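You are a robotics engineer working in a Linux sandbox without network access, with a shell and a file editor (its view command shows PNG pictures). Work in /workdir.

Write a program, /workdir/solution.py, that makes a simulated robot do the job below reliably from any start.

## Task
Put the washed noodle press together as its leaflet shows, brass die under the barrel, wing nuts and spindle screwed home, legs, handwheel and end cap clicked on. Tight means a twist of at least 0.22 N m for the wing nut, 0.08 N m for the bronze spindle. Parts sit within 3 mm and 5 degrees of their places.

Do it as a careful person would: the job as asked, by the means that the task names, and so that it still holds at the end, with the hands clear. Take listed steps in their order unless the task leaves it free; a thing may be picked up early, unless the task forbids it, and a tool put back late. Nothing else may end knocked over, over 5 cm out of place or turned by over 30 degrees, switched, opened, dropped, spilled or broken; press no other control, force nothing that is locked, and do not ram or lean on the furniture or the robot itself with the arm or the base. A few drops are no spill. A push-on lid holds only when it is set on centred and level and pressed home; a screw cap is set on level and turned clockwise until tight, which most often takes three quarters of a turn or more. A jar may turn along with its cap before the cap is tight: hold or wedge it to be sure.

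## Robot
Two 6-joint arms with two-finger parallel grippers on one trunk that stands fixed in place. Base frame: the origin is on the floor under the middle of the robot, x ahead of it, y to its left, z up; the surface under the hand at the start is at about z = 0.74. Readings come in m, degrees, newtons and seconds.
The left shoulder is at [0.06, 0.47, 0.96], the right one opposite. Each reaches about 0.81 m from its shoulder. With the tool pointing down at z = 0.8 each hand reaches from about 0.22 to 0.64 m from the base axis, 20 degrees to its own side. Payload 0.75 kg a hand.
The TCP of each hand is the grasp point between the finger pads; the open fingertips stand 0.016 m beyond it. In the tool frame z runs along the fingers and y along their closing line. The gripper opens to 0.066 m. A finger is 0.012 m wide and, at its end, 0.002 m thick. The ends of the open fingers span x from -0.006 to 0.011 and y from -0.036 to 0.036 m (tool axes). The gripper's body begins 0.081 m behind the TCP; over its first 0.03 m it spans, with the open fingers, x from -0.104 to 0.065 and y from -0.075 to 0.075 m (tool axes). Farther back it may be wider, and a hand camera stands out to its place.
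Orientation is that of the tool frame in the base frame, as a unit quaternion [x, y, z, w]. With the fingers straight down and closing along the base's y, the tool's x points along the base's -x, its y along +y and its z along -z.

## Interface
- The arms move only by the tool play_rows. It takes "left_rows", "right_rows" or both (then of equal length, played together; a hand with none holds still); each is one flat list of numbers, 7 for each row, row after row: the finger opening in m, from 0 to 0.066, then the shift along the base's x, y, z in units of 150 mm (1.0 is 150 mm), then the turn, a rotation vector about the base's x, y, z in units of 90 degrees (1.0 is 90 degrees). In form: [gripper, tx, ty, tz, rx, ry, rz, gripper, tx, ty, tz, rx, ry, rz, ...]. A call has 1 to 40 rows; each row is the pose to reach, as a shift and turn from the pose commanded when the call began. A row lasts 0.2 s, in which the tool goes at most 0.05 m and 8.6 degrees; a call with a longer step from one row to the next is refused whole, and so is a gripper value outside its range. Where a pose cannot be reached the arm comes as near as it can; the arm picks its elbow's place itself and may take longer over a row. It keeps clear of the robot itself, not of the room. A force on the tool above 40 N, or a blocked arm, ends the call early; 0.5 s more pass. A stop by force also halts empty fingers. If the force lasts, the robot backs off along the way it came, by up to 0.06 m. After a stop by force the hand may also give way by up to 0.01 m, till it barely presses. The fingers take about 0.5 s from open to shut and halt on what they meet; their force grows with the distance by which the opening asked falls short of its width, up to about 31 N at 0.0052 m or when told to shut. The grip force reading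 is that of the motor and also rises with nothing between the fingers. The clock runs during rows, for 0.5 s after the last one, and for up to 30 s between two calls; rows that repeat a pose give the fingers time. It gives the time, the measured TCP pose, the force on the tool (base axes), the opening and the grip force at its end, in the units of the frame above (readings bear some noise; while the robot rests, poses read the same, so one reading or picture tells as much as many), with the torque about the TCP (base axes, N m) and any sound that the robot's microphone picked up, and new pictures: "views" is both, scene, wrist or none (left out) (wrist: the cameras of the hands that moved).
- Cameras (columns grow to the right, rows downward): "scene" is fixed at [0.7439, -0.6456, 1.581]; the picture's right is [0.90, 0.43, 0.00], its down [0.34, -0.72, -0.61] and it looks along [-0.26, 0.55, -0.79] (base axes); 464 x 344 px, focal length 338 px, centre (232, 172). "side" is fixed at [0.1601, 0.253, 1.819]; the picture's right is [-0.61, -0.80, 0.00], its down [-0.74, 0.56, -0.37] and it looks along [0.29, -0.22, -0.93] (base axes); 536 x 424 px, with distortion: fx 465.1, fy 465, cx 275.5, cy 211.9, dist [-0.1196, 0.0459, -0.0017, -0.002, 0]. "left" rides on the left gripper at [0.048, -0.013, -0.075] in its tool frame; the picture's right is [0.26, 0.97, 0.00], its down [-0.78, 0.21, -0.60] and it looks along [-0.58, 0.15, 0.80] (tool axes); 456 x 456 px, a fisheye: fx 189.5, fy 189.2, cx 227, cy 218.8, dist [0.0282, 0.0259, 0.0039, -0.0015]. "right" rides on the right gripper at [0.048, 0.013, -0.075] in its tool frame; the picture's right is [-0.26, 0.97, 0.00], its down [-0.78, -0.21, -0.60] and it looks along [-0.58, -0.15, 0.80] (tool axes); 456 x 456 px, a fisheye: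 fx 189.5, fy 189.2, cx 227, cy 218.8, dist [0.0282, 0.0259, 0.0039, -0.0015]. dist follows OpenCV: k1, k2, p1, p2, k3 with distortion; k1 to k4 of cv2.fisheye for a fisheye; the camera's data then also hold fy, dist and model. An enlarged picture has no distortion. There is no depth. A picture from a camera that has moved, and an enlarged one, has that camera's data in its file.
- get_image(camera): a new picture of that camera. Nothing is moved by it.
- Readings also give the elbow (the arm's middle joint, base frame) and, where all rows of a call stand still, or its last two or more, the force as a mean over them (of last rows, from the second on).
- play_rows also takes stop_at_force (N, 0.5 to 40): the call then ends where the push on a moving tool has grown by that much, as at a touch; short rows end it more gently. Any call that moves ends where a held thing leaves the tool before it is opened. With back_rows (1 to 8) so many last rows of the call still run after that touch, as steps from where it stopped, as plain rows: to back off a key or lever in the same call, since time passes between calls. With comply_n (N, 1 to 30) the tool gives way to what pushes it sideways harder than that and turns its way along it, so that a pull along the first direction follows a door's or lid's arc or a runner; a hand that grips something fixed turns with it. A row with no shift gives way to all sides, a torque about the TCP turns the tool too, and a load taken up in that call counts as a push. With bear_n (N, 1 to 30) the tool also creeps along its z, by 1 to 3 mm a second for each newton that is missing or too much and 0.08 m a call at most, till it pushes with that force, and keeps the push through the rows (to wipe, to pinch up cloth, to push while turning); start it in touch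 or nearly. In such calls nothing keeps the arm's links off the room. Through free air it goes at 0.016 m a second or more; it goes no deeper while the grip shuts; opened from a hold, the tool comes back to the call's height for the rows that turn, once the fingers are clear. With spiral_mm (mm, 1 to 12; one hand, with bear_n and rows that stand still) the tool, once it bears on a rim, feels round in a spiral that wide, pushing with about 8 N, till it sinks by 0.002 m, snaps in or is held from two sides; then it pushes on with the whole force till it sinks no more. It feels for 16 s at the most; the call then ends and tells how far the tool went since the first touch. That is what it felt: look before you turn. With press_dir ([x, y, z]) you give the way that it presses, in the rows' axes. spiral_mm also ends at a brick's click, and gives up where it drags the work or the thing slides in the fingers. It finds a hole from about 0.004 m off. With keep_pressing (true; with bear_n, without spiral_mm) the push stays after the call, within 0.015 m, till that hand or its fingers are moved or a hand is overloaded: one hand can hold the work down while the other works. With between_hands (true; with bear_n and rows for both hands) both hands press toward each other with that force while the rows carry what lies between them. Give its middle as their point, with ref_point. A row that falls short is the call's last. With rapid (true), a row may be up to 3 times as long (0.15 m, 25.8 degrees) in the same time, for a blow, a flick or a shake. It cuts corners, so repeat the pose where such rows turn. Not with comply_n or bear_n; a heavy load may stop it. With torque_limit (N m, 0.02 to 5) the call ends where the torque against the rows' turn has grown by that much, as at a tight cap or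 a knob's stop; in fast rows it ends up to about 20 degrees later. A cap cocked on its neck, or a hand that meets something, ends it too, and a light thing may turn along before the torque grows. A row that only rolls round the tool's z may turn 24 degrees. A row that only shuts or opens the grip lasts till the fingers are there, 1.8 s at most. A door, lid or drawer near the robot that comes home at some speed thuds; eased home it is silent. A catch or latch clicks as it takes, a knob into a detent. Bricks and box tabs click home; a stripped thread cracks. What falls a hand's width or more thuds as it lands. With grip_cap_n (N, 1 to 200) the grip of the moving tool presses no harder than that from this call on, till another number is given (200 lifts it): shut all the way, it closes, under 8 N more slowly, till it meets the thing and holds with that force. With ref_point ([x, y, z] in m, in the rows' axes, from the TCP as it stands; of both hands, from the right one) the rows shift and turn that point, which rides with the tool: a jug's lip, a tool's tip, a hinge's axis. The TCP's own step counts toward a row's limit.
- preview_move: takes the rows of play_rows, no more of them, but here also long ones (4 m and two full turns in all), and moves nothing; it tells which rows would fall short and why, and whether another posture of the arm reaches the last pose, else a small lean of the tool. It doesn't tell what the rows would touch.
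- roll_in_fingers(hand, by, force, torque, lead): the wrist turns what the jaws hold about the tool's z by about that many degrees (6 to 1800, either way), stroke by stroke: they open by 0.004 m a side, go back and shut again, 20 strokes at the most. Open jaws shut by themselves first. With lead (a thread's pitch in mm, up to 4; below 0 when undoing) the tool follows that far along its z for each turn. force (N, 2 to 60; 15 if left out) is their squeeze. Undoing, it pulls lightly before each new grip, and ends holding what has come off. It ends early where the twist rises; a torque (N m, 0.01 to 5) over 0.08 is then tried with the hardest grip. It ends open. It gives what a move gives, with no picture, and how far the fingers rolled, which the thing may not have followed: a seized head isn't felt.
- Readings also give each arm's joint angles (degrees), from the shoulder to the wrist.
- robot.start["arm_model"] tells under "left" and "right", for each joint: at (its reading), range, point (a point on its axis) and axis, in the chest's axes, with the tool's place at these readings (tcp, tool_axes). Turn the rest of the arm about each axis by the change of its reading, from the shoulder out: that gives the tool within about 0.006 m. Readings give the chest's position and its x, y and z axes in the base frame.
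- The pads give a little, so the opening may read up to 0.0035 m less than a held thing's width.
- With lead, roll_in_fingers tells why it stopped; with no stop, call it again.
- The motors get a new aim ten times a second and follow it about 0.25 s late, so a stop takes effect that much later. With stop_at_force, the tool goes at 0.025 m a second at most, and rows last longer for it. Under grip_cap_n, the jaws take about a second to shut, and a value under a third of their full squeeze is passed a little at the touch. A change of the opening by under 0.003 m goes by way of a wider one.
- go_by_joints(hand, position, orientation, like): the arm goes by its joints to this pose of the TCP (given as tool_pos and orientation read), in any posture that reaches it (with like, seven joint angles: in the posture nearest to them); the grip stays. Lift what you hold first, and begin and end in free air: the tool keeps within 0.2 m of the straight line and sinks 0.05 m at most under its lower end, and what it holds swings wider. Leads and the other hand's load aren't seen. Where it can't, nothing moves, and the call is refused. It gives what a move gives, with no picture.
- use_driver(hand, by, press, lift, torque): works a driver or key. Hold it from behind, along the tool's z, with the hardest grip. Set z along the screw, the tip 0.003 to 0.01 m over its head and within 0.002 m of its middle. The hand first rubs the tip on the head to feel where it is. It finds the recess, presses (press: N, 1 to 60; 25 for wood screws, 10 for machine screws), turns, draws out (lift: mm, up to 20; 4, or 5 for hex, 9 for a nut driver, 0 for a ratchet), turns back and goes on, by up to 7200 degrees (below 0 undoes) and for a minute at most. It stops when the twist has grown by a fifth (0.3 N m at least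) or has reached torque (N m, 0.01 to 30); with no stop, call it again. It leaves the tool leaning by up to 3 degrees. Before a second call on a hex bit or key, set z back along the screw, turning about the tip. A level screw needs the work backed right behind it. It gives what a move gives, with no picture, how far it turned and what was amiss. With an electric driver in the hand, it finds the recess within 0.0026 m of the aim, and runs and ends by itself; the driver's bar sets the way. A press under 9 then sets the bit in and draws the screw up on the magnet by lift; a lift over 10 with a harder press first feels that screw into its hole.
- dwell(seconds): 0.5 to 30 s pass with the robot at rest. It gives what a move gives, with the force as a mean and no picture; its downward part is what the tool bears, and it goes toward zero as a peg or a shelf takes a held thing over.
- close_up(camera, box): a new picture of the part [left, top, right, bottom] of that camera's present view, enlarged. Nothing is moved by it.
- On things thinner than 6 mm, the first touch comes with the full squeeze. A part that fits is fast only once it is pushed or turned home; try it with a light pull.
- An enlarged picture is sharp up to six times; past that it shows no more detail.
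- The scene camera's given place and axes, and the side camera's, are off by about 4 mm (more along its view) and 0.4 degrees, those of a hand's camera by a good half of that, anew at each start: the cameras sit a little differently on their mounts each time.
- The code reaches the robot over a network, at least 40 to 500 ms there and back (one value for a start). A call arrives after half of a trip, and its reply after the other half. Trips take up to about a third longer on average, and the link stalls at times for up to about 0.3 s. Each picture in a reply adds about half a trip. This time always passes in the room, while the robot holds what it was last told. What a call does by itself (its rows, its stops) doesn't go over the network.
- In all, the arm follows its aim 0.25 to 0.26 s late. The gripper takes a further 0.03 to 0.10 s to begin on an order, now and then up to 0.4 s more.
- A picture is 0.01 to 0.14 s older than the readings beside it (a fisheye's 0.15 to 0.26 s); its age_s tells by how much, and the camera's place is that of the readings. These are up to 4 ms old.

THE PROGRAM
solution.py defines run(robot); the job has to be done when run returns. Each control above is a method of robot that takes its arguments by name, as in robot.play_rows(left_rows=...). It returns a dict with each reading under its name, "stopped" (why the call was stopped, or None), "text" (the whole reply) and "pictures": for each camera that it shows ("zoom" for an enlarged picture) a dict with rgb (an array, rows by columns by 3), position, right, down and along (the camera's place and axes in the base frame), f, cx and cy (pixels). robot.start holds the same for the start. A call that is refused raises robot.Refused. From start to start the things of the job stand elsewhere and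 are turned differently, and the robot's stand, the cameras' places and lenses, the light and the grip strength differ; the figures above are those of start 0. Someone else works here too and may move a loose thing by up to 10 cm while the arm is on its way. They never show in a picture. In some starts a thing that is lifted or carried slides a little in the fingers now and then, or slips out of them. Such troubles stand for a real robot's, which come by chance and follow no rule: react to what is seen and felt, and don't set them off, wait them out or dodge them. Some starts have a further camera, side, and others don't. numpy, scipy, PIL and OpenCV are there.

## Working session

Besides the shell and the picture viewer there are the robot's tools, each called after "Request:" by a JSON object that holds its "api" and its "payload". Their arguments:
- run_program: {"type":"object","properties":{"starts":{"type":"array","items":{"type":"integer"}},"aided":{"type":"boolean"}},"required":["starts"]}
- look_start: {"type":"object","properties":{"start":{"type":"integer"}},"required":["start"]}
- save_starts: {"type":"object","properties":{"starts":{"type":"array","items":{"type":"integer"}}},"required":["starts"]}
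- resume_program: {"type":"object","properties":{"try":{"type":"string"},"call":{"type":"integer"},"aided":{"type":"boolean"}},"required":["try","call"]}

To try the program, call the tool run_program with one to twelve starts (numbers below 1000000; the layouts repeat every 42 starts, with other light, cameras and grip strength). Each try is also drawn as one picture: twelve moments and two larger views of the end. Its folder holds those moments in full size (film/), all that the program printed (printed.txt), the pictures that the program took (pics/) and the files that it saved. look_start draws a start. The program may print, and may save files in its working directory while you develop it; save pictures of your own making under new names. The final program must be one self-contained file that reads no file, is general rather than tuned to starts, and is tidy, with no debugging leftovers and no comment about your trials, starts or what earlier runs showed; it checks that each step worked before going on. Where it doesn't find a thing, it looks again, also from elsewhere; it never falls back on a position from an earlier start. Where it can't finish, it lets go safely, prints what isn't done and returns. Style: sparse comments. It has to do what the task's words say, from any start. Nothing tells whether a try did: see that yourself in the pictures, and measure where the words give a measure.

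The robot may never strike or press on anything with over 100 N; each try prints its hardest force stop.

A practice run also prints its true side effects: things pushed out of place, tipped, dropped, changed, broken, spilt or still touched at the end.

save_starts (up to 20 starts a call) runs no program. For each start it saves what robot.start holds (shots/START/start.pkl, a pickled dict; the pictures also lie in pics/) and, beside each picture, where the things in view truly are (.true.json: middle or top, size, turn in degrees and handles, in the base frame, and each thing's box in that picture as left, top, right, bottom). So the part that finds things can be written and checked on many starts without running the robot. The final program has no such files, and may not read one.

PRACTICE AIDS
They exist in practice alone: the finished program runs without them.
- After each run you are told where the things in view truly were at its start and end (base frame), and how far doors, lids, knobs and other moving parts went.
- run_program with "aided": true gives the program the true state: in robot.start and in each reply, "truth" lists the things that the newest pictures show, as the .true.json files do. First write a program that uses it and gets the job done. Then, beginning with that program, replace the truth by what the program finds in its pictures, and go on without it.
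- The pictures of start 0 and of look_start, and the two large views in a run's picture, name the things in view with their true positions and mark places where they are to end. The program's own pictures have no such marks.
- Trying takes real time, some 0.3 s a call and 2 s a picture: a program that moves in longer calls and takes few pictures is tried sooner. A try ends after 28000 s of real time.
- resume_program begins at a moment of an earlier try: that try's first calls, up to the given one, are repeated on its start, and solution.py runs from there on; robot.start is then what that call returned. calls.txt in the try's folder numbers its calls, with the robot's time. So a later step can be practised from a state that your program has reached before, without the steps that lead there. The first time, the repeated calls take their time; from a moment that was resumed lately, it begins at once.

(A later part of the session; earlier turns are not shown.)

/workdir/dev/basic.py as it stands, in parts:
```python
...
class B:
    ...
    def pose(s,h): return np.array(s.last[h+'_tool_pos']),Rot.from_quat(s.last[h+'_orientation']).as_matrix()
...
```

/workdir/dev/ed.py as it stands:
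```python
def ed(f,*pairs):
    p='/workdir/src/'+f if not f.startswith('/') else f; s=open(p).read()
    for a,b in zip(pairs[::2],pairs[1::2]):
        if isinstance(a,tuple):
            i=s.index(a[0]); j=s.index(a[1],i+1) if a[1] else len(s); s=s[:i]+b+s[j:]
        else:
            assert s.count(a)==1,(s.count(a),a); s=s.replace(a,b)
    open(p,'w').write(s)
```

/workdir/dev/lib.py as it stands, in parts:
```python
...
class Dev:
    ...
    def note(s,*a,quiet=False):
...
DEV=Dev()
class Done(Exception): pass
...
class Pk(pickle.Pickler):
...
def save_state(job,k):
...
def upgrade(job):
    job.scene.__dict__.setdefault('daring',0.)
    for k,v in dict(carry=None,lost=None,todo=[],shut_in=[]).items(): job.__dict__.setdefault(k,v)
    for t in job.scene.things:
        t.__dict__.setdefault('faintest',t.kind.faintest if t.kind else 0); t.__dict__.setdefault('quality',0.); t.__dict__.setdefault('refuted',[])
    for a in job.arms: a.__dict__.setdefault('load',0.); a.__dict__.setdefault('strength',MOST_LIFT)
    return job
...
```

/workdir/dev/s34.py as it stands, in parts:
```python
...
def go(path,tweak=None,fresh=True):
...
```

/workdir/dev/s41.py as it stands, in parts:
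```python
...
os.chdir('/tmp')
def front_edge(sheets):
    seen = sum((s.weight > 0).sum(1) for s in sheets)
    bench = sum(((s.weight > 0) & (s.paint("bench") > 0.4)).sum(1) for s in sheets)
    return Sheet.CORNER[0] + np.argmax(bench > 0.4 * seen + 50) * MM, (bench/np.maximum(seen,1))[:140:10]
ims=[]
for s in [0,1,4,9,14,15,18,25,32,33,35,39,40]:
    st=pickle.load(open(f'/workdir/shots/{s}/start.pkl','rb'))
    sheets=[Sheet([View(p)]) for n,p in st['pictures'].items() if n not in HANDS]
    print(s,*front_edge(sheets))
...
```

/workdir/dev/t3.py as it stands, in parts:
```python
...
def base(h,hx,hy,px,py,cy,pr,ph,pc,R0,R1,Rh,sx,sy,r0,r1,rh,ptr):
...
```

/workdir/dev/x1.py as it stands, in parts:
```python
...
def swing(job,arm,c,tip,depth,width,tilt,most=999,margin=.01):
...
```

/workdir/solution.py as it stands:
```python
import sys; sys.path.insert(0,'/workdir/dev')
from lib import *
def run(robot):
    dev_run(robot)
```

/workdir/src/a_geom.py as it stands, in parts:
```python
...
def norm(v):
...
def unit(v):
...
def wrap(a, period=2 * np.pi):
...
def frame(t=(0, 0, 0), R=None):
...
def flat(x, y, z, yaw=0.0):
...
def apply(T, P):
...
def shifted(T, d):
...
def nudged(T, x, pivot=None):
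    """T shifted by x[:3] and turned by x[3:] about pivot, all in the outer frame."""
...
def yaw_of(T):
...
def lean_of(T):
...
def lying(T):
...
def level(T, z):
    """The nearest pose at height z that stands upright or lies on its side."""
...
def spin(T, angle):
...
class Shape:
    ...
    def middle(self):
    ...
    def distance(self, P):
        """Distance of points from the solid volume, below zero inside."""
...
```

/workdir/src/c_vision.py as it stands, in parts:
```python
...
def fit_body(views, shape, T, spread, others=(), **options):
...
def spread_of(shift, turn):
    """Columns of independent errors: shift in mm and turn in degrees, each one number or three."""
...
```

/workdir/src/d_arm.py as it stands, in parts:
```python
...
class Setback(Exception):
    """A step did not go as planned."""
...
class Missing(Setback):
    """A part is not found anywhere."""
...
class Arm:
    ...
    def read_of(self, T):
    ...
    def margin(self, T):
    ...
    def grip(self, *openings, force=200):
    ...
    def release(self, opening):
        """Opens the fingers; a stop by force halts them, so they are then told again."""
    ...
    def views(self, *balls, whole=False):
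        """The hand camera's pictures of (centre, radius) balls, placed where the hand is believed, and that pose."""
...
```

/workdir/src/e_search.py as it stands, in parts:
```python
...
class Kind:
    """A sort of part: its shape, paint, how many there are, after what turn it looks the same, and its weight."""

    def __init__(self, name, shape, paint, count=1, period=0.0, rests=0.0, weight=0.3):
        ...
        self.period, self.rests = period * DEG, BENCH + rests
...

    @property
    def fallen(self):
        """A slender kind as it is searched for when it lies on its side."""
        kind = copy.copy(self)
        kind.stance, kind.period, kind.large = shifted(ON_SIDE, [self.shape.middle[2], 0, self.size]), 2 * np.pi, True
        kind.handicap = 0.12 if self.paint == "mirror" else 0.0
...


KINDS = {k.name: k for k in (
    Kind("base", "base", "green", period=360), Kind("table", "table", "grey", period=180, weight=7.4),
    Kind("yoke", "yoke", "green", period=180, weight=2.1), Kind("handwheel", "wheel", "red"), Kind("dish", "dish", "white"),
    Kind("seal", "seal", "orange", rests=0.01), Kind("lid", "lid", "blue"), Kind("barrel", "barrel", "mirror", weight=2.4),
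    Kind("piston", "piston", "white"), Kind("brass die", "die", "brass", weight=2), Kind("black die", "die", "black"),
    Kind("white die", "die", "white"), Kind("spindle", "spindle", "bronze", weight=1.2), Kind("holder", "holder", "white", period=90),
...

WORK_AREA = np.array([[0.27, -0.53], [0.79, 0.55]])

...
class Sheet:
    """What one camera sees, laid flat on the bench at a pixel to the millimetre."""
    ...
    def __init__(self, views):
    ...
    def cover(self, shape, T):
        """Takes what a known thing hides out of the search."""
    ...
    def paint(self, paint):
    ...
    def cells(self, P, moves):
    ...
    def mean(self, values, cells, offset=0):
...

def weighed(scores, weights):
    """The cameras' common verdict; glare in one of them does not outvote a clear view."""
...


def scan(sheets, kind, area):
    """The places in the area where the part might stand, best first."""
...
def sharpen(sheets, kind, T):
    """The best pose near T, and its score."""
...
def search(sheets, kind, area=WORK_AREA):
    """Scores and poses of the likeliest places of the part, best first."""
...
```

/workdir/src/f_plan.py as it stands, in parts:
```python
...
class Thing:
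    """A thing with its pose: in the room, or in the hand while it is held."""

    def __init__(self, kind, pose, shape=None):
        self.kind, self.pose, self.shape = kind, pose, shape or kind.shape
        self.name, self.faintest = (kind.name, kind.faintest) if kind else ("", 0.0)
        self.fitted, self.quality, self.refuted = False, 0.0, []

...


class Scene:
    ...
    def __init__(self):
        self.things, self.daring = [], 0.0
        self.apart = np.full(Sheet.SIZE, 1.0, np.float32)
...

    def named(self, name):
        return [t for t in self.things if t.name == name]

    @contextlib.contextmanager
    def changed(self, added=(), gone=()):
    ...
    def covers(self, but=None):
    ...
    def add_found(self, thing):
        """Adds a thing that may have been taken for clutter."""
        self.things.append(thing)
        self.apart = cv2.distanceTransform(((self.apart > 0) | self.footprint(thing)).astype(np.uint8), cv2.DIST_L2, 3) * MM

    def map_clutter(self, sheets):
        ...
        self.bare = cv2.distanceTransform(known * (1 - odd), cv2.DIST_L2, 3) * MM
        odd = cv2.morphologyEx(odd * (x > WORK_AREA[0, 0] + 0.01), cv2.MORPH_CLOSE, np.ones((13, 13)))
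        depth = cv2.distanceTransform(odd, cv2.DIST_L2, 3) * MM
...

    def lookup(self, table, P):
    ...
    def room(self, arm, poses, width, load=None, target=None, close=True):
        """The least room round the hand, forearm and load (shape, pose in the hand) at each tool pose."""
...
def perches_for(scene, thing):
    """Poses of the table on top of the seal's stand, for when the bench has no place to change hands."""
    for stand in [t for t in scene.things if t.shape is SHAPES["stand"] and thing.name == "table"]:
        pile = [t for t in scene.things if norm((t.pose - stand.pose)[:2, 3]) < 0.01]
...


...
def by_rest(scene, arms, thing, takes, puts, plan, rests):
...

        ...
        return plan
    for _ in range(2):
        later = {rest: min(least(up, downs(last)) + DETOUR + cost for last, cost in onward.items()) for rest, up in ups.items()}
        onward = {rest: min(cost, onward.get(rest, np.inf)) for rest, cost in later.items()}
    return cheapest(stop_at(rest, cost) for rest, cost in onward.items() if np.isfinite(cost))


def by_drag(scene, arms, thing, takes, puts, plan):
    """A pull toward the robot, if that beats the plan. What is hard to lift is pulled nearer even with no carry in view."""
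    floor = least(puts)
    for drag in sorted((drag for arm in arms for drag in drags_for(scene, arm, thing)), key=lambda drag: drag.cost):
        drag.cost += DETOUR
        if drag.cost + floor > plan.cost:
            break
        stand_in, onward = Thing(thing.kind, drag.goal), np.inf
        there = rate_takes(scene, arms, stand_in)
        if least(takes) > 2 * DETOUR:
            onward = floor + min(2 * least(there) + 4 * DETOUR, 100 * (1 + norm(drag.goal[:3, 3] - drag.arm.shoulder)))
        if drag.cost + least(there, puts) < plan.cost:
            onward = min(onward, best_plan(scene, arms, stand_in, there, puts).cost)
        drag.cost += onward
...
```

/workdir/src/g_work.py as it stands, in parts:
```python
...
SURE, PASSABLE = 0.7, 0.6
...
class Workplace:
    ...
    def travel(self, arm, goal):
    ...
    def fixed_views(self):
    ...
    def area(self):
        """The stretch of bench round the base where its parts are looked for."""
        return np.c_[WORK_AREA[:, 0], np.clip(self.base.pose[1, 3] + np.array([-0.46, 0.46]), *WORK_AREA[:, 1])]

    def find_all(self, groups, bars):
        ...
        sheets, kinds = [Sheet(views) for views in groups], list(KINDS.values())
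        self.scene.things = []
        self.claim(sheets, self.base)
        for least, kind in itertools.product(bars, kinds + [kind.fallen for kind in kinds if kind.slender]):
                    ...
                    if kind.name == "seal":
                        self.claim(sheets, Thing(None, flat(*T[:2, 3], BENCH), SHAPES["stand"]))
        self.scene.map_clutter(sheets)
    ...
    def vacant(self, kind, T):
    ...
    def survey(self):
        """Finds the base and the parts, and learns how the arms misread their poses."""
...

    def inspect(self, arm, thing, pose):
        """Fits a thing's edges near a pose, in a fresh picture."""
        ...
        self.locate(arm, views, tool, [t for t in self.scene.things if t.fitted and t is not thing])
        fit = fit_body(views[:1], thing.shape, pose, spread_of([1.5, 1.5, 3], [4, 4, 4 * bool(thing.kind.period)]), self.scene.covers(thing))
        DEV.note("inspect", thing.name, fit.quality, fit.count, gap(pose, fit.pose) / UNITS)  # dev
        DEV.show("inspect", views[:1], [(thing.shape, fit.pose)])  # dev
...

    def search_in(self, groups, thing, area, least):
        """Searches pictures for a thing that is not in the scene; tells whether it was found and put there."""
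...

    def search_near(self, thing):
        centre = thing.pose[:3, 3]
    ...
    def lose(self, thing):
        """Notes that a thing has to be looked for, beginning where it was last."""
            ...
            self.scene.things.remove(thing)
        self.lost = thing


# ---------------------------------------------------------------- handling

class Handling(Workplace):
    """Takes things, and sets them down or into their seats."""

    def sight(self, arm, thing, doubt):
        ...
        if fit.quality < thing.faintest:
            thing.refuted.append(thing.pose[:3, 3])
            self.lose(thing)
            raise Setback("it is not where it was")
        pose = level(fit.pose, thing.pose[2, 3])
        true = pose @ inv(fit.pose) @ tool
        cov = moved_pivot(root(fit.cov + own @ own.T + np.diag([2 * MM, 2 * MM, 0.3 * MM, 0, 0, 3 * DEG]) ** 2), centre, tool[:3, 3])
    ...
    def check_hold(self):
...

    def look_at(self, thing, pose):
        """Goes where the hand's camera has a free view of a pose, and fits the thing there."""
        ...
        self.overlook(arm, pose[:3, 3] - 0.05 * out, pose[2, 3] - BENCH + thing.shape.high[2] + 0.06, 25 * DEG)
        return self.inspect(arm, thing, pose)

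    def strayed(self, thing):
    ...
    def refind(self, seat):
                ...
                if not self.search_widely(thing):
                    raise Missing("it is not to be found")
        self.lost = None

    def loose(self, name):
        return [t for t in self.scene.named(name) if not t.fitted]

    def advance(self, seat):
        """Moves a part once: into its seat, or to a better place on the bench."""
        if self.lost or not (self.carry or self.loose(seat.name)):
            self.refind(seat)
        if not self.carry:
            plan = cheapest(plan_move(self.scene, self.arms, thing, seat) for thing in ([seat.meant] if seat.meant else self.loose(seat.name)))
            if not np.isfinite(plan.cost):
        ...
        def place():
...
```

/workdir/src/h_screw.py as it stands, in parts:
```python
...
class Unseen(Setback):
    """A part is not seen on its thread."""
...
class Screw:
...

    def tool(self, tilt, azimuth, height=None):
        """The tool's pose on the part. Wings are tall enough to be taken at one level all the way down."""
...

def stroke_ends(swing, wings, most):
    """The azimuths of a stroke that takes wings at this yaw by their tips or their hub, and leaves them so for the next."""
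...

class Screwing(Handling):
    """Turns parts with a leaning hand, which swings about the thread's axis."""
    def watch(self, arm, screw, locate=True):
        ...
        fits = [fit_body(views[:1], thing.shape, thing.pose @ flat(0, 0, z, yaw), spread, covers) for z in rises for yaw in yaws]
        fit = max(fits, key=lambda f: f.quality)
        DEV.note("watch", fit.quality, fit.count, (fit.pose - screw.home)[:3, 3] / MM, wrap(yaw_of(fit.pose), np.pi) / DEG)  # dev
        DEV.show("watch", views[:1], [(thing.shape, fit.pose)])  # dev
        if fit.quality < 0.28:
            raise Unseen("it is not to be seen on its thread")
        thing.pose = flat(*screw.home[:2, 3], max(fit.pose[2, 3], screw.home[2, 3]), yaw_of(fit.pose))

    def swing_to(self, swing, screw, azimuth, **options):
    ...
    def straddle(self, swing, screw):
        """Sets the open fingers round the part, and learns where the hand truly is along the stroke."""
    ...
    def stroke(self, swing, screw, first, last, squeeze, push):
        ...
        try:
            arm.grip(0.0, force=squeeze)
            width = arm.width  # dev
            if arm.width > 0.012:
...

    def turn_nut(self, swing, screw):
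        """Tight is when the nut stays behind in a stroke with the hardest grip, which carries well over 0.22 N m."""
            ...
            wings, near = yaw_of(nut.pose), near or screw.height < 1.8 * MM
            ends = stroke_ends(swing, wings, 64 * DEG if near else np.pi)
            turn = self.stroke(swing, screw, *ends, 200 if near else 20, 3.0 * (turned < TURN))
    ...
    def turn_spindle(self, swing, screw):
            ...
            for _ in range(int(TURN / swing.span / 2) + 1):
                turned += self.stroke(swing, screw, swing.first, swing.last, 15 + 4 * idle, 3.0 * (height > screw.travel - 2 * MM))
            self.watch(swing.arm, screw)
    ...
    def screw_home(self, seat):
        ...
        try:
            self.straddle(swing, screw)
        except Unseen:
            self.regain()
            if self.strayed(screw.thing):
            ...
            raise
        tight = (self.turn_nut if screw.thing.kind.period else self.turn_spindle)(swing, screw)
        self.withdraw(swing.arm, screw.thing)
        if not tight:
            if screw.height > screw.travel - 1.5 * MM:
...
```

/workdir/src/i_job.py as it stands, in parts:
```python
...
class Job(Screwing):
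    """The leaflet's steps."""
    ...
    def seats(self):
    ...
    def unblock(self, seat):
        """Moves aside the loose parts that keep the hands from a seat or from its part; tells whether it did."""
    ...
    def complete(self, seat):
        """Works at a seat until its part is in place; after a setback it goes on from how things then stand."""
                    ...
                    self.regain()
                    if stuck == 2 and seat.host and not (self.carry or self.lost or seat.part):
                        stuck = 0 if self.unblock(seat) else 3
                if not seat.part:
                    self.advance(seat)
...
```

View /tmp/m.png

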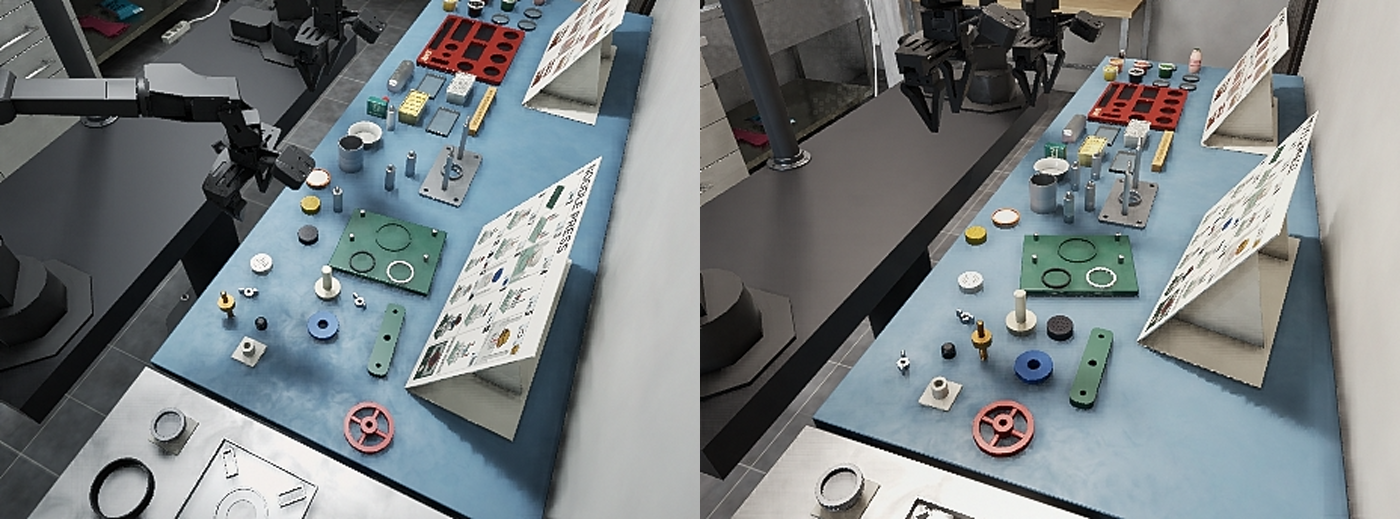

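```bash
cd /workdir && python3 dev/lg.py 039_start39 2>/dev/null | grep -n "STEP" | tail -4; grep -n "STEP 13" -A140 runs/039_start39/log.txt | grep -v "locate\|hover\|above\|feel\|host\|sight\|at grasp" | cut -c1-150 | head -90
```

```text
158:400 792s === STEP 10 lid
172:433 848s === STEP 11 yoke
187:467 903s === STEP 12 wing nut
236:701 1368s === STEP 13 wing nut
527:701 1368s === STEP 13 wing nut
528-701 1368s PLAN wing nut right 7.84 seat tilt 30.00 [0.338 -0.356] [0.545 -0.066]
532-710 1391s width 17.10 22.10
533-711 1394s load 2.30 -7.39 26.76
546-725 1415s lowered -1.50 [2.8 1.0 3.1 0.5 -1.1 -0.1]
547-726 1417s seek 1.20 [0.5 1.0 -0.9 -0.0 -0.3 0.3] [-17.3, -13.9, -2.4]
548-727 1419s lowered -1.50 [0.1 0.2 1.7 0.0 -0.3 0.3]
549-727 1419s inside 1.67 False
553-730 1420s seen at [-0.2 0.4 2.6 -4.2 5.1 1.1]
555-735 1427s inspect wing nut 0.70 124 [-0.6 0.4 -0.3 0.3 -0.3 2.6]
556-735 1427s SWING right 50.00 121.20
558-739 1433s watch 0.66 124 [-1.2 0.4 7.8] 41.76
560-743 1439s watch 0.64 108 [-1.1 0.4 7.7] 41.73
562-747 1444s watch 0.70 141 [-0.2 -0.2 7.2] 41.94
564-751 1452s watch 0.62 133 [-0.8 -0.0 7.5] 43.09
565-753 1457s   >> stopped in row 2 (right hand): the held thing left the tool; the commanded pose is now the measured one
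566-758 1463s watch 0.62 125 [-0.2 -0.2 7.3] 53.20
567-758 1463s gain -10.11 -0.03 False
568-761 1469s   >> stopped in row 5 (right hand): the held thing left the tool; the commanded pose is now the measured one
569-766 1476s watch 0.25 117 [-1.9 0.6 8.0] 61.62
570-766 1476s TROUBLE Unseen('it is not to be seen on its thread') watch<turn_nut<screw_home<complete
571-768 1481s SWING right 50.00 121.20
573-772 1490s watch 0.35 107 [-0.3 -0.6 8.5] 56.48
575-776 1496s watch 0.29 98 [-0.1 -0.1 8.4] 55.01
577-780 1502s watch 0.22 140 [-1.1 -2.2 10.7] 38.65
579-787 1514s searched wing nut 0.51 [0.697 0.005] 60.00 
580-787 1514s searched wing nut 0.48 [0.690 -0.118] 174.00 
581-787 1514s searched wing nut 0.45 [0.685 -0.108] 66.00 
582-787 1514s searched wing nut 0.44 [0.689 -0.083] 82.00 
583-787 1514s searched wing nut 0.44 [0.691 -0.058] 120.00 
584-803 1523s searched wing nut 0.62 [0.790 0.418] 60.00 
585-803 1523s searched wing nut 0.59 [0.732 -0.014] 61.82 
586-803 1523s searched wing nut 0.59 [0.687 -0.110] 89.03 
587-803 1523s searched wing nut 0.57 [0.772 0.383] 60.00 
588-803 1523s searched wing nut 0.54 [0.706 -0.071] -3.90 
589-803 1523s TROUBLE Unseen('it is not to be seen on its thread') watch<straddle<screw_home<complete
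590-804 1533s SWING right 50.00 121.20
592-808 1540s watch 0.38 104 [-0.0 -1.3 8.8] 52.20
594-812 1546s watch 0.30 96 [0.3 -0.3 8.5] 53.17
596-816 1552s watch 0.22 127 [-0.7 -0.6 11.2] -70.75
598-823 1564s searched wing nut 0.49 [0.699 0.006] 60.00 
599-823 1564s searched wing nut 0.48 [0.694 -0.007] 60.00 
600-823 1564s searched wing nut 0.48 [0.684 -0.121] 120.00 
601-823 1564s searched wing nut 0.44 [0.689 -0.079] 82.00 
602-823 1564s searched wing nut 0.42 [0.691 -0.054] 120.00 
603-839 1573s searched wing nut 0.61 [0.790 0.418] 60.00 
604-839 1573s searched wing nut 0.59 [0.687 -0.110] 89.25 
605-839 1573s searched wing nut 0.59 [0.732 -0.014] 62.21 
606-839 1573s searched wing nut 0.58 [0.772 0.383] 60.00 
607-839 1573s searched wing nut 0.54 [0.706 -0.071] -3.90 
608-839 1573s TROUBLE Unseen('it is not to be seen on its thread') watch<straddle<screw_home<complete
609-840 1583s SWING right 50.00 121.20
611-844 1590s watch 0.34 113 [1.6 -1.0 7.7] 62.07
613-848 1596s watch 0.31 97 [0.3 -0.5 8.6] 52.53
615-852 1601s watch 0.24 123 [-1.1 -1.2 11.1] -68.25
617-859 1614s searched wing nut 0.48 [0.686 -0.119] 126.00 
618-859 1614s searched wing nut 0.48 [0.698 0.005] 60.00 
619-859 1614s searched wing nut 0.46 [0.692 -0.010] 60.00 
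620-859 1614s searched wing nut 0.44 [0.691 -0.061] 82.00 
621-859 1614s searched wing nut 0.43 [0.686 -0.098] 82.00 
622-875 1624s searched wing nut 0.61 [0.790 0.418] 60.00 
623-875 1624s searched wing nut 0.59 [0.687 -0.110] 89.16 
624-875 1624s searched wing nut 0.59 [0.732 -0.014] 62.33 
625-875 1624s searched wing nut 0.57 [0.772 0.383] 60.00 
626-875 1624s searched wing nut 0.53 [0.728 -0.033] 74.57 
627-875 1624s TROUBLE Unseen('it is not to be seen on its thread') watch<straddle<screw_home<complete
628-876 1633s SWING right 50.00 121.20
630-880 1640s watch 0.34 117 [1.4 -1.2 7.9] 61.98
632-884 1646s watch 0.33 99 [0.4 -0.4 8.5] 56.62
634-888 1652s watch 0.22 122 [-1.0 -1.3 10.1] -68.30
636-895 1665s searched wing nut 0.48 [0.698 0.006] 60.00 
637-895 1665s searched wing nut 0.47 [0.684 -0.121] 120.00 
638-895 1665s searched wing nut 0.45 [0.689 -0.073] 82.00 
639-895 1665s searched wing nut 0.45 [0.686 -0.108] 82.00 
640-895 1665s searched wing nut 0.45 [0.691 -0.061] 82.00 
641-911 1674s searched wing nut 0.62 [0.790 0.418] 60.00 
642-911 1674s searched wing nut 0.59 [0.732 -0.014] 61.64 
643-911 1674s searched wing nut 0.58 [0.687 -0.110] 89.09 
644-911 1674s searched wing nut 0.57 [0.772 0.383] 60.00 
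645-911 1674s searched wing nut 0.54 [0.706 -0.071] -3.85 
646-911 1674s TROUBLE Unseen('it is not to be seen on its thread') watch<straddle<screw_home<complete
647-912 1684s SWING right 50.00 121.20
649-916 1691s watch 0.36 115 [1.3 -1.2 8.0] 62.00
651-920 1697s watch 0.30 90 [0.1 -0.6 8.6] 52.89
653-924 1703s watch 0.22 123 [-1.3 -1.3 11.0] -67.73
655-931 1716s searched wing nut 0.52 [0.699 0.005] 60.00 
656-931 1716s searched wing nut 0.47 [0.686 -0.121] 126.00 
657-931 1716s searched wing nut 0.43 [0.687 -0.099] 82.00 
658-931 1716s searched wing nut 0.43 [0.689 -0.085] 82.00 
659-931 1716s searched wing nut 0.42 [0.691 -0.061] 82.00 
```

```bash
cd /workdir && cp -r src bak/src_h0 && cat > /tmp/e.py <<'E'
from ed import ed
ed('e_search.py',
'WORK_AREA = np.array([[0.27, -0.53], [0.79, 0.55]])','WORK_AREA = np.array([[0.21, -0.53], [0.79, 0.55]])',
'''def weighed(scores, weights):''','''def front_edge(sheets):
    """The x at which the bench begins."""
    seen = sum((s.weight > 0).sum(1) for s in sheets)
    bench = sum(((s.weight > 0) & (s.paint("bench") > 0.4)).sum(1) for s in sheets)
    return float(np.clip(Sheet.CORNER[0] + np.argmax(bench > 0.4 * seen + 50) * MM, 0.18, 0.255))


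def weighed(scores, weights):''',
'''def scan(sheets, kind, area):''','''def on_stand(sheets, T):
    """Whether the white of its stand shows through the seal at T."""
    P = apply(T, KINDS["seal"].inner * [0.6, 0.6, 1])
    return weighed(*zip(*(s.mean(s.paint("white"), s.cells(P, np.zeros((1, 2)))) for s in sheets)))[0] > 0.4


def scan(sheets, kind, area):''')
ed('f_plan.py',
'self.things, self.daring = [], 0.0','self.things, self.daring, self.front = [], 0.0, WORK_AREA[0, 0]',
'(x > WORK_AREA[0, 0] + 0.01)','(x > self.front + 0.03)',
'''    def named(self, name):
        return [t for t in self.things if t.name == name]
''','''    def named(self, name):
        return [t for t in self.things if t.name == name]
''',
'self.name, self.faintest = (kind.name, kind.faintest) if kind else ("", 0.0)','self.name, self.faintest = (kind.name, kind.faintest) if kind else ("stand", 0.0)',
'''    def __init__(self, kind, pose, shape=None):
        self.kind, self.pose, self.shape = kind, pose, shape or kind.shape''','''    def __init__(self, kind, pose):
        self.kind, self.pose, self.shape = kind, pose, kind.shape if kind else SHAPES["stand"]''',
'''"""A thing with its pose: in the room, or in the hand while it is held."""''','''"""A part, or else the seal's stand, with its pose: in the room, or in the hand while it is held."""''',
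'''[t for t in scene.things if t.shape is SHAPES["stand"] and thing.name == "table"]''','''scene.named("stand") if thing.name == "table" else ()''',
'''        self.things.append(thing)
        self.apart =''','''        if thing.name == "seal" and abs(thing.pose[2, 3] - thing.kind.rests) < 1 * MM:
            self.things = [t for t in self.things if t.kind] + [Thing(None, flat(*thing.pose[:2, 3], BENCH))]
        self.things.append(thing)
        self.apart =''')
ed('g_work.py',
'return np.c_[WORK_AREA[:, 0], np.clip(','return np.c_[[self.scene.front + 0.018, WORK_AREA[1, 0]], np.clip(',
'''        self.scene.things = []
        self.claim''','''        self.scene.things, self.scene.front = [], front_edge(sheets)
        self.claim''',
'Thing(None, flat(*T[:2, 3], BENCH), SHAPES["stand"])','Thing(None, flat(*T[:2, 3], BENCH))',
('    def search_in(','    def search_near'),'''    def places_of(self, sheets, thing, area):
        """Scores and poses of free places where a thing may be, best first. Loose things that are gone hide nothing."""
        kind, seal = thing.kind, thing.name == "seal"
        stances = [kind, kind.resting(0.0)] if seal else [kind, kind.fallen][:1 + kind.slender]
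        gone = [t for t in self.scene.things if not t.fitted and (sharpen(sheets, t.kind, t.pose)[0] < 0.3 if t.kind else seal)]
        with self.scene.changed(gone=gone):
            for sheet, other in itertools.product(sheets, self.scene.things):
                sheet.cover(*other.body)
            found = [(score, T) for stance in stances for score, T in search(sheets, stance, area)
                     if self.vacant(kind, T) and (not seal or on_stand(sheets, T) == (stance is kind))]
        return sorted(found, key=lambda place: -place[0])

    def search_in(self, groups, thing, area, least):
        """Searches pictures for a thing that is not in the scene; tells whether it was found and put there."""
        sheets = [Sheet(views) for views in groups if views]
        for score, T in self.places_of(sheets, thing, area) if sheets else ():
            DEV.note("searched", thing.name, score, T[:3, 3] / MM, yaw_of(T) / DEG, "lying" * lying(T))  # dev
            refuted = sum(norm(T[:3, 3] - place) < 8 * MM for place in thing.refuted)
            clutter = thing.pose is not None and self.scene.lookup(self.scene.apart, T[:3, 3]) == 0
            if score > (SURE if clutter else least) and refuted < 2 + (score > SURE):
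                thing.faintest = thing.kind.faintest - 0.06 * (refuted > 0)
                thing.pose, thing.fitted = T, False
                self.scene.add_found(thing)
                return True
        return False

''')
ed('e_search.py','''    @property
    def fallen(self):''','''    def resting(self, height):
        """The kind as it is searched for at this height above the bench."""
        kind = copy.copy(self)
        kind.rests = BENCH + height
        return kind

    @property
    def fallen(self):''')
ed('h_screw.py',
('def stroke_ends','class Screwing'),'''def stroke_ends(swing, wings, most, loose):
    """The azimuths of a stroke that takes wings at this yaw by their tips or their hub, and leaves them so for the next."""
    def firm(lead):
        lead = np.abs(wrap(lead, np.pi))
        for slack in (0.4, 0.7, 1.0) if loose else (1.0,):
            good = (lead < slack * 7 * DEG) | (lead > (90 - slack * 32) * DEG)
            if good.any():
                break
        return good

    lead, steps = swing.first + np.pi / 2 - wings, np.arange(0, swing.span + 1e-6, 2 * DEG)
    skips = steps[steps < swing.span - 28 * DEG]
    skip = next(iter(skips[firm(lead - skips)]), 0.0)
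    turns = steps[(steps <= min(swing.span - skip, most)) & (steps >= 28 * DEG)]
    turn = turns[firm(lead + turns)].max(initial=0) or turns[-1]
    return swing.first - skip, swing.first - skip - turn


''',
'''        fit = max(fits, key=lambda f: f.quality)
''','''        fit = max(fits, key=lambda f: f.quality)
        if winged and fit.quality < 0.42 and screw.loose:
            spread, top = spread_of(1.5, [7, 7, 6]), shifted(screw.home, (screw.travel + 1.5 * MM) * UP)
            cocked = max((fit_body(views[:1], thing.shape, spin(top, yaw), spread, covers) for yaw in yaws), key=lambda f: f.quality)
            DEV.note("cocked?", fit.quality, cocked.quality, lean_of(cocked.pose) / DEG)  # dev
            fit = cocked if cocked.quality > fit.quality + 0.08 else fit
''',
'''    def tool(self, tilt''','''    @property
    def loose(self):
        return self.height > self.travel - 2 * MM

    def tool(self, tilt''',
('''        try:
            arm.grip(0.0, force=squeeze)''','    def turn_nut'),'''        for _ in range(2):
            try:
                arm.grip(0.0, force=squeeze)
                width = arm.width  # dev
                if arm.width > 0.012:
                    self.swing_to(swing, screw, last, force=-push * UP)
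                DEV.note("stroke", (first - swing.now) / DEG, "w", width / MM, arm.width / MM, gap(arm.read_of(screw.tool(swing.tilt, swing.now)), arm.read)[:3] / MM)  # dev
                break
            except Stopped as stop:
                if not push or "left the tool" not in str(stop):
                    break
        turn, empty = first - swing.now, arm.width < 0.012
        arm.release(screw.opening)
        self.swing_to(swing, screw, swing.first)
        if empty:
            raise Unseen("the fingers do not find it on its thread")
        return turn

''',
'64 * DEG if near else np.pi)','64 * DEG if near else np.pi, screw.loose)',
'3.0 * (height > screw.travel - 2 * MM))','3.0 * screw.loose)',
'''            self.straddle(swing, screw)
        except Unseen:''','''            self.straddle(swing, screw)
            tight = (self.turn_nut if screw.thing.kind.period else self.turn_spindle)(swing, screw)
        except Unseen:''',
'''            raise
        tight = (self.turn_nut if screw.thing.kind.period else self.turn_spindle)(swing, screw)
''','''            raise
''')
ed('/workdir/dev/lib.py',"job.scene.__dict__.setdefault('daring',0.)","job.scene.__dict__.setdefault('daring',0.); job.scene.__dict__.setdefault('front',.25)\n    for t in job.scene.things: t.name=t.name or 'stand'")
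E
PYTHONPATH=dev python3 /tmp/e.py; grep -n 'Thing(' src/*.py | grep -v "class Thing" | cut -c1-170; grep -h "stroke" runs/03[89]_start*/log.txt | awk '{print ($6<12)}' | sort | uniq -c; grep -H " stroke" runs/03[89]_start*/log.txt | awk '$6<12{print $1}' | cut -d: -f1 | uniq -c
```

```text
src/f_plan.py:55:            self.things = [t for t in self.things if t.kind] + [Thing(None, flat(*thing.pose[:2, 3], BENCH))]
src/f_plan.py:403:            plan.cost += way_cost(scene, plan, Thing(thing.kind, plan.goal), plan.goal, plan.grasp.release)
src/f_plan.py:459:    ups = {rest: rate_takes(scene, arms, rest) for rest in (Thing(thing.kind, T) for T in rests)}
src/f_plan.py:480:        stand_in, onward = Thing(thing.kind, drag.goal), np.inf
src/g_work.py:98:        self.base = Thing(KINDS["base"], nudged(best, np.mean(agreeing, 0)))
src/g_work.py:129:                    self.claim(sheets, Thing(KINDS[kind.name], T))
src/g_work.py:131:                        self.claim(sheets, Thing(None, flat(*T[:2, 3], BENCH)))
src/g_work.py:609:        thing = self.lost or Thing(KINDS[seat.name], None)
src/i_job.py:41:            placed = Thing(KINDS[seat.name], seat.pose)
src/i_job.py:73:                rests = sorted(((ease(self.scene, self.arms, Thing(thing.kind, T)), T) for T in rests_for(self.scene, thing)), key=lambda r: r[0])
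src/i_job.py:97:                    rests = [Thing(other.kind, T) for T in rests_for(self.scene, other)]
   1032 0
    106 1
    106 runs/039_start39/log.txt
```

```bash
cd /workdir && cat > dev/s42.py <<'E'
from s34 import *
def tw(job):
    sc=job.scene; z=BENCH
    for n,(x,y),h in(('seal',(.266,.061),.01),('brass die',(.234,-.018),0)):
        t=Thing(KINDS[n],flat(x-.004,y,z+h)); sc.add_found(t)
    print([t.name for t in sc.things])
os.environ['C']='8'
go('/workdir/runs/039_start32/state_0.pkl',tw)
E
python3 dev/s42.py; cat dev/s14.py | head -12; ls runs/040_start39/pics | head -40 | tr '\n' ' '; head -30 runs/040_start39/calls.txt | cut -c1-100
```

```text
['base', 'table', 'yoke', 'handwheel', 'dish', 'lid', 'barrel', 'piston', 'black die', 'white die', 'spindle', 'holder', 'leg', 'leg', 'leg', 'leg', 'end cap', 'wing nut', 'wing nut', 'stand', 'seal', 'brass die']
/039_start32/state_0.pkl (8+27s) [] table:l45/15[-1.9,0.2] seal:r5/27 brass:l35/15 wing :r35/9@111 end c:r30/9
from lib import *
import json
def pic(run,n):
    calls=[int(l.split()[0]) for l in open(f'/workdir/runs/{run}/calls.txt') if 'close_up' in l or 'get_image' in l]
    fs=sorted([f for f in glob.glob(f'/workdir/runs/{run}/pics/*.json') if '/000_' not in f],key=lambda f:int(f.split('/')[-1].split('_')[0]))
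    f=fs[calls.index(n)]; d=json.load(open(f)); d['rgb']=cv2.imread(f[:-4]+'png')[:,:,::-1]; return d
if __name__=='__main__':
    ims=[]
    for run,ns in(('028_start5',(1250,1255,1290)),('028_start15',(1076,1110)),('028_start17',(1196,))):
        for n in ns:
            a=pic(run,n)['rgb'][:,:,::-1]; a=(255*(a/255.)**.5).astype(np.uint8); h,w=a.shape[:2]
            ims.append(cv2.rotate(a[h//4:3*h//4+h//8,w//5:w*4//5],cv2.ROTATE_180))
807_right.json 807_right.png 810_zoom.json 810_zoom.png 811_right.json 811_right.png 1 1.0 s go_by_joints
2 2.0 s go_by_joints
3 8.4 s play_rows
4 12.3 s play_rows
5 12.5 s close_up
6 12.9 s close_up
7 13.2 s close_up
8 13.6 s close_up
9 13.8 s close_up
10 14.1 s close_up
11 14.5 s close_up
12 14.9 s close_up
13 15.3 s close_up
14 15.7 s close_up
15 16.1 s close_up
16 16.5 s close_up
17 16.8 s close_up
18 17.2 s close_up
19 17.6 s close_up
20 40.5 s play_rows
21 41.7 s dwell
22 42.0 s get_image
23 45.8 s play_rows
24 47.0 s dwell
25 47.3 s get_image
26 51.6 s play_rows
27 52.9 s dwell
28 53.1 s get_image
29 58.1 s play_rows
30 63.6 s play_rows
```

```bash
cd /workdir && cat dev/x1.py | head -50; cat runs/040_start39/solution.py | head -30; grep -n '"leg"\|"base"\|"piston"\|"cap"\|"nut"\|"barrel"' -A7 src/b_parts.py | head -130
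```

```text
from lib import *
def snap(job,arm,c,name,r=.03,bodies=()):
    views,tool=arm.views((c,r)); DEV.show(name,views,list(bodies)); return views,tool
def hover(job,plan,seat):
    arm,held=plan.arm,plan.arm.held
    goal=aligned(seat.pose,plan.goal,held.kind.period) if plan.goal is not None else seat.pose
    high=UP*(seat.clear+HOVER)
    job.travel(arm,shifted(goal,high+5*MM*UP)@inv(held.pose))
    for k in range(4):
        tool=job.measure(arm,seat,.7 if k else 1.5); aim=goal@inv(held.pose); miss=gap(tool@held.pose,goal); DEV.note('hover',miss/UNITS)
        if k and norm(miss[:2])<2*MM and norm(miss[3:])<2*DEG: break
        arm.line(job.steer(arm,tool,shifted(aim,high)))
    seated=job.steer(arm,tool,aim)
    for k in range(3):
        arm.line(shifted(seated,UP*(seat.clear+(4-k)*MM))); miss=gap(seated,arm.read); DEV.note('above',miss/UNITS)
        if norm(miss[:2])<.6*MM: break
    return seated,goal
def find_nut(job,arm,stud,name='nut'):
    views,tool=arm.views((stud[:3,3]+UP*.012,.035),whole=True)
    job.locate(arm,views,tool,[t for t in job.scene.things if t.fitted and t.name!='wing nut'])
    cov=[c for c in job.scene.covers() if c[0] is not SHAPES['nut']]
    fits=[fit_body(views[:1],SHAPES['nut'],stud@flat(0,0,z*MM,a*DEG),spread_of([.5,.5,1.5],[0,0,6]),cov) for z in (1,4,7) for a in range(0,180,12)]
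    f=max(fits,key=lambda f:f.quality); rel=inv(stud)@f.pose
    DEV.note('NUT',f.quality,f.count,rel[:3,3]/MM,wrap(yaw_of(rel),np.pi)/DEG); DEV.show(name,views[:1],[(SHAPES['nut'],f.pose)])
    return f.pose
def ft(arm): return np.r_[arm.reading('ft_force'),np.array(arm.reading('moment'))*100]
TIP=np.array([2.5,0,16])*MM
def tip_pose(stud,R,a,r,z): return frame(apply(stud,[r*np.cos(a),r*np.sin(a),z])-R@TIP,R)
def swing(job,arm,c,tip,depth,width,tilt,most=999,margin=.01):
    az=np.arctan2(*(c[:2]-arm.shoulder[:2])[::-1])+np.arange(140,-141,-4)*DEG
    T=np.array([frame(c)@pinch(tip,depth,tilt,a) for a in az]); ok=arm.margin(T)>margin
    ok[ok]=job.scene.room(arm,T[ok],width)>.005
    runs=[[k for k,_ in g] for v,g in itertools.groupby(enumerate(ok),lambda e:e[1]) if v]; run=max(runs,key=len)
    n=min(len(run),int(most/4)+1); i=(len(run)-n)//2
    return az[run[i]],az[run[i+n-1]]
def rolllag(arm): return (arm.joints(arm.command)-arm.angles)[5]/DEG
def mz(arm): return float(np.array(arm.reading('moment'))@arm.read[:3,2])
import sys; sys.path.insert(0,'/workdir/dev')
from lib import *
def run(robot):
    job,_,DEV.calls,DEV.t=load_state('/workdir/runs/039_start39/state_13.pkl',robot); job.link.last.update(robot.start); DEV.calls=751
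    seat=job.todo[0]; nut=job.loose('wing nut')[0]; nut.pose=flat(*seat.pose[:3,3],43*DEG); nut.fitted=True; seat.part=nut
    screw=Screw(seat); swing=best_swing(job.scene,job.arms,screw); arm=swing.arm; job.active=[arm]; arm.opening=screw.opening; arm.resync(); swing.now=swing.first
    job.watch(arm,screw); job.watch(arm,screw); job.swing_to(swing,screw,swing.last); job.watch(arm,screw); job.swing_to(swing,screw,swing.first); job.watch(arm,screw)
    def shot(tag):
        v,_=arm.views((apply(nut.pose,nut.shape.middle),.04)); DEV.show(tag,v,[])
    orig=job.link.call
    def call(name,**a):
        r=orig(name,**a)
        if name=='play_rows': DEV.note('   rows',len(a['right_rows'])//7,'ask',a['right_rows'][-7]/MM,'w',r['right_gripper_width']/MM,'f',r['right_gripper_force'],r['t'])
        return r
    job.link.call=call
    for k in range(5):
        wings=yaw_of(nut.pose); first,last=stroke_ends(swing,wings,np.pi); DEV.note('lead',wrap(first+np.pi/2-wings,np.pi)/DEG,(swing.first-first)/DEG,(first-last)/DEG)
        if abs(first-swing.now)>DEG: job.swing_to(swing,screw,first)
        try:
            arm.grip(0.,force=20)
            if k%2: shot('gripped')
            job.swing_to(swing,screw,last,force=-3*UP)
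        except Stopped: pass
        shot('after'); DEV.note('w',arm.width/MM)
        arm.release(screw.opening); job.swing_to(swing,screw,swing.first)
        try: job.watch(arm,screw)
        except Unseen: break
    print(open('log.txt').read()[-3500:])
23:        "base": base,
24:        "leg": Shape().round(0.3, 60.1, 10.97).round(60.1, 69.5, 4.95).round(69.5, 71.5, 4.95, 2.95, rims="t").arc(16.9, 10.97),
25-        "dish": Shape().round(0, 9, 32.5, 35.6, 30.5, rims="b", bores="").round(9, 18, 35.6, 38.8, 33.5, rims="", bores="")
26-        .round(18, 27.6, 38.8, 42, 36.6, rims="t", bores="").round(0, 3, 31, rims="", flank=False).arc(3.2, 30.3),
27-        "table": table,
28-        "seal": Shape().round(0.55, 4.45, 29.4, bore=26.05),
29-        "stand": Shape().round(0, 10, 28.7, rims="b").round(10, 12.8, 24.3, rims="t", flank=False),
30-        "die": Shape().round(1, 16.95, 22).round(0, 18, 19, rims="", flank=False),
31:        "barrel": Shape().round(0.8, 69.2, 29.15, bore=26.4),
32:        "piston": Shape().round(1.2, 14.8, 25.45).round(14.8, 74.2, 8.95).round(74.2, 76, 7.5, rims="", flank=False),
33-        "lid": Shape().round(7, 16.1, 29.05, bore=9.6).round(0.8, 7, 25, bore=9.6, rims="b", bores="b"),
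34-        "yoke": Shape().slab(0, 14, 75, 18, 11, [(-POST_X, 0, 4.4), (POST_X, 0, 4.4), (0, 0, 6.45)], spacing=2),
35:        "nut": nut,
36-        "spindle": Shape().round(0, 34, 5.85).round(34, 48, 14.8).round(48, 75.5, 4.95).round(75.5, 77, 3.8, rims="", flank=False),
37-        "wheel": Shape().round(0, 10.2, 41.45, bore=32.7).round(0, 17.2, 13.7, bore=5.3),
38:        "cap": Shape().round(0.8, 15.8, 10.92).round(15.8, 19.7, 10.92, 6.85, rims="t"),
39-        "holder": Shape().slab(0, 5, 25, 25).round(5, 25, 12, bore=7),
40-    }
41-
42-
43-SHAPES = make_shapes()
44-
45-
```

```bash
cd /workdir && cat > /tmp/e.py <<'E'
from ed import ed
ed('g_work.py',
('    def places_of(','    def search_in'),'''    def places_of(self, sheets, thing, area):
        """Scores and poses of free places, on the base or the bench, where a thing may be; best first."""
        def places(stances):
            return [(score, T) for stance in stances for score, T in search(sheets, stance, area) if self.vacant(kind, T)]

        kind, seal = thing.kind, thing.name == "seal"
        stances = [kind, kind.fallen][:1 + kind.slender]
        gone = [t for t in self.scene.things if not t.fitted and (sharpen(sheets, t.kind, t.pose)[0] < 0.3 if t.kind else seal)]
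        with self.scene.changed(gone=gone):
            for sheet, other in itertools.product(sheets, self.scene.things):
                if other is not self.base:
                    sheet.cover(*other.body)
            found = [(score, T) for score, T in places(s.resting(0.019) for s in stances if thing.pose is not None) if self.over_base(thing, T)]
            for sheet in sheets:
                sheet.cover(*self.base.body)
            if seal:
                found += [(score, T) for score, T in places([kind]) if on_stand(sheets, T)]
            found += [(score, T) for score, T in places(s.resting(0.0) for s in stances) if not (seal and on_stand(sheets, T))]
        return sorted(found, key=lambda place: -place[0])

    def over_base(self, thing, T):
        return self.base.shape.distance(apply(inv(self.base.pose) @ T, thing.shape.middle[None]) * [1, 1, 0])[0] < 0.01

''',
'''    def inspect(self, arm, thing, pose):''','''    def inspect(self, arm, thing, pose, doubt=1.0):''',
'''        fit = fit_body(views[:1], thing.shape, pose, spread_of([1.5, 1.5, 3], [4, 4, 4 * bool(thing.kind.period)]), self.scene.covers(thing))
''','''        spread = doubt * spread_of([1.5, 1.5, 3], [4, 4, 4 * bool(thing.kind.period or lying(pose))])
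        fit = fit_body(views[:1], thing.shape, pose, spread, self.scene.covers(thing), most=int(20 + 20 * doubt))
''',
'''    def look_at(self, thing, pose):''','''    def look_at(self, thing, pose, doubt=1.0):''',
'''        return self.inspect(arm, thing, pose)
''','''        return self.inspect(arm, thing, pose, doubt)
''',
'''            thing.refuted.append(thing.pose[:3, 3])
            self.lose(thing)
            raise Setback("it is not where it was")
        pose = level(fit.pose, thing.pose[2, 3])
''','''            self.refute(thing)
            raise Setback("it is not where it was")
        pose = nudged(thing.pose, gap(thing.pose, fit.pose) * [1, 1, 0, 0, 0, 1])
''',
'''        self.lost = thing

''','''        self.lost = thing

    def refute(self, thing):
        thing.refuted.append(thing.pose[:3, 3])
        self.lose(thing)

''',
'''                    raise Missing("it is not to be found")
        self.lost = None
''','''                    raise Missing("it is not to be found")
        self.lost = None
        if lying(thing.pose) or self.over_base(thing, thing.pose):
            self.see_propped(thing)

    def see_propped(self, thing):
        """Measures the height and slant of a thing that may have come down on another."""
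        fit = self.look_at(thing, thing.pose, 2.0)
        rises = (apply(fit.pose, thing.shape.hull) - apply(thing.pose, thing.shape.hull))[:, 2]
        if fit.quality > thing.faintest and np.abs(rises).max() > 2.5 * MM:
            thing.pose = fit.pose
''')
ed('i_job.py',
'''                    if stuck == 2 and seat.host and not (self.carry or self.lost or seat.part):
                        stuck = 0 if self.unblock(seat) else 3
''','''                    if stuck > 1 and seat.host and not (self.carry or self.lost or seat.part):
                        if stuck == 2 and self.unblock(seat):
                            stuck = 0
                        elif stuck > 2 and self.loose(seat.name):
                            self.refute(self.loose(seat.name)[-1])
''')
E
PYTHONPATH=dev python3 /tmp/e.py
cat > solution.py <<'E'
import sys; sys.path.insert(0,'/workdir/dev')
from lib import *
def run(robot):
    job=Job(robot); job.survey(); job.todo=job.seats(); save_state(job,0)
    rng=np.random.default_rng(int(abs(job.base.pose[1,3])*1e6))
    put=job.put; n=[0]
    def drop(plan,seat):
        if n[0]: return put(plan,seat)
        n[0]=1; arm=plan.arm; b=job.base.pose[:3,3]; src=plan.source[:3,3]
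        P=b+unit((src-b)*[1,1,0])*rng.uniform(.03,.1)+UP*.05
        T=frame(P,rot(unit(np.cross(UP,b-src)+rng.normal(size=3)*[.1,.1,0])*25*DEG)@plan.goal[:3,:3])@inv(plan.thing.pose)
        while job.scene.room(arm,T,arm.width,plan.thing.body,close=False)[0]<.008: T=shifted(T,.005*UP)
        if arm.margin(T)<.005: T=frame(P+.04*UP,plan.goal[:3,:3])@inv(plan.thing.pose)
        job.travel(arm,T); DEV.note('DROP',P/MM); arm.grip(.05); arm.grip(0.); job.check_hold()
    job.put=drop
    wide=job.search_widely
    def w(thing):
        if job.search_in(job.fixed_views().values(),thing,job.area,SURE): return True
        raise Done()
    job.search_widely=w
    sin=job.search_in
    def s(groups,thing,area,least):
        groups=list(groups); os.makedirs('dbg',exist_ok=True)
        for g in groups:
            for v in g or (): v._slopes=None
        with open(f'dbg/search_{DEV.calls}.pkl','wb') as f: Pk(f).dump((groups,thing,area,job.scene.things,job.base))
        return sin(groups,thing,area,least)
    job.search_in=s
    for k in range(3):
        n[0]=0; DEV.note('=== STEP',k)
        try: job.complete(job.todo[k]); print('leg',k,'ok')
        except Done: print('leg',k,'lost'); job.lost=None
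        except Setback as e: print(k,e); break
E
```

```text
(no output)
```

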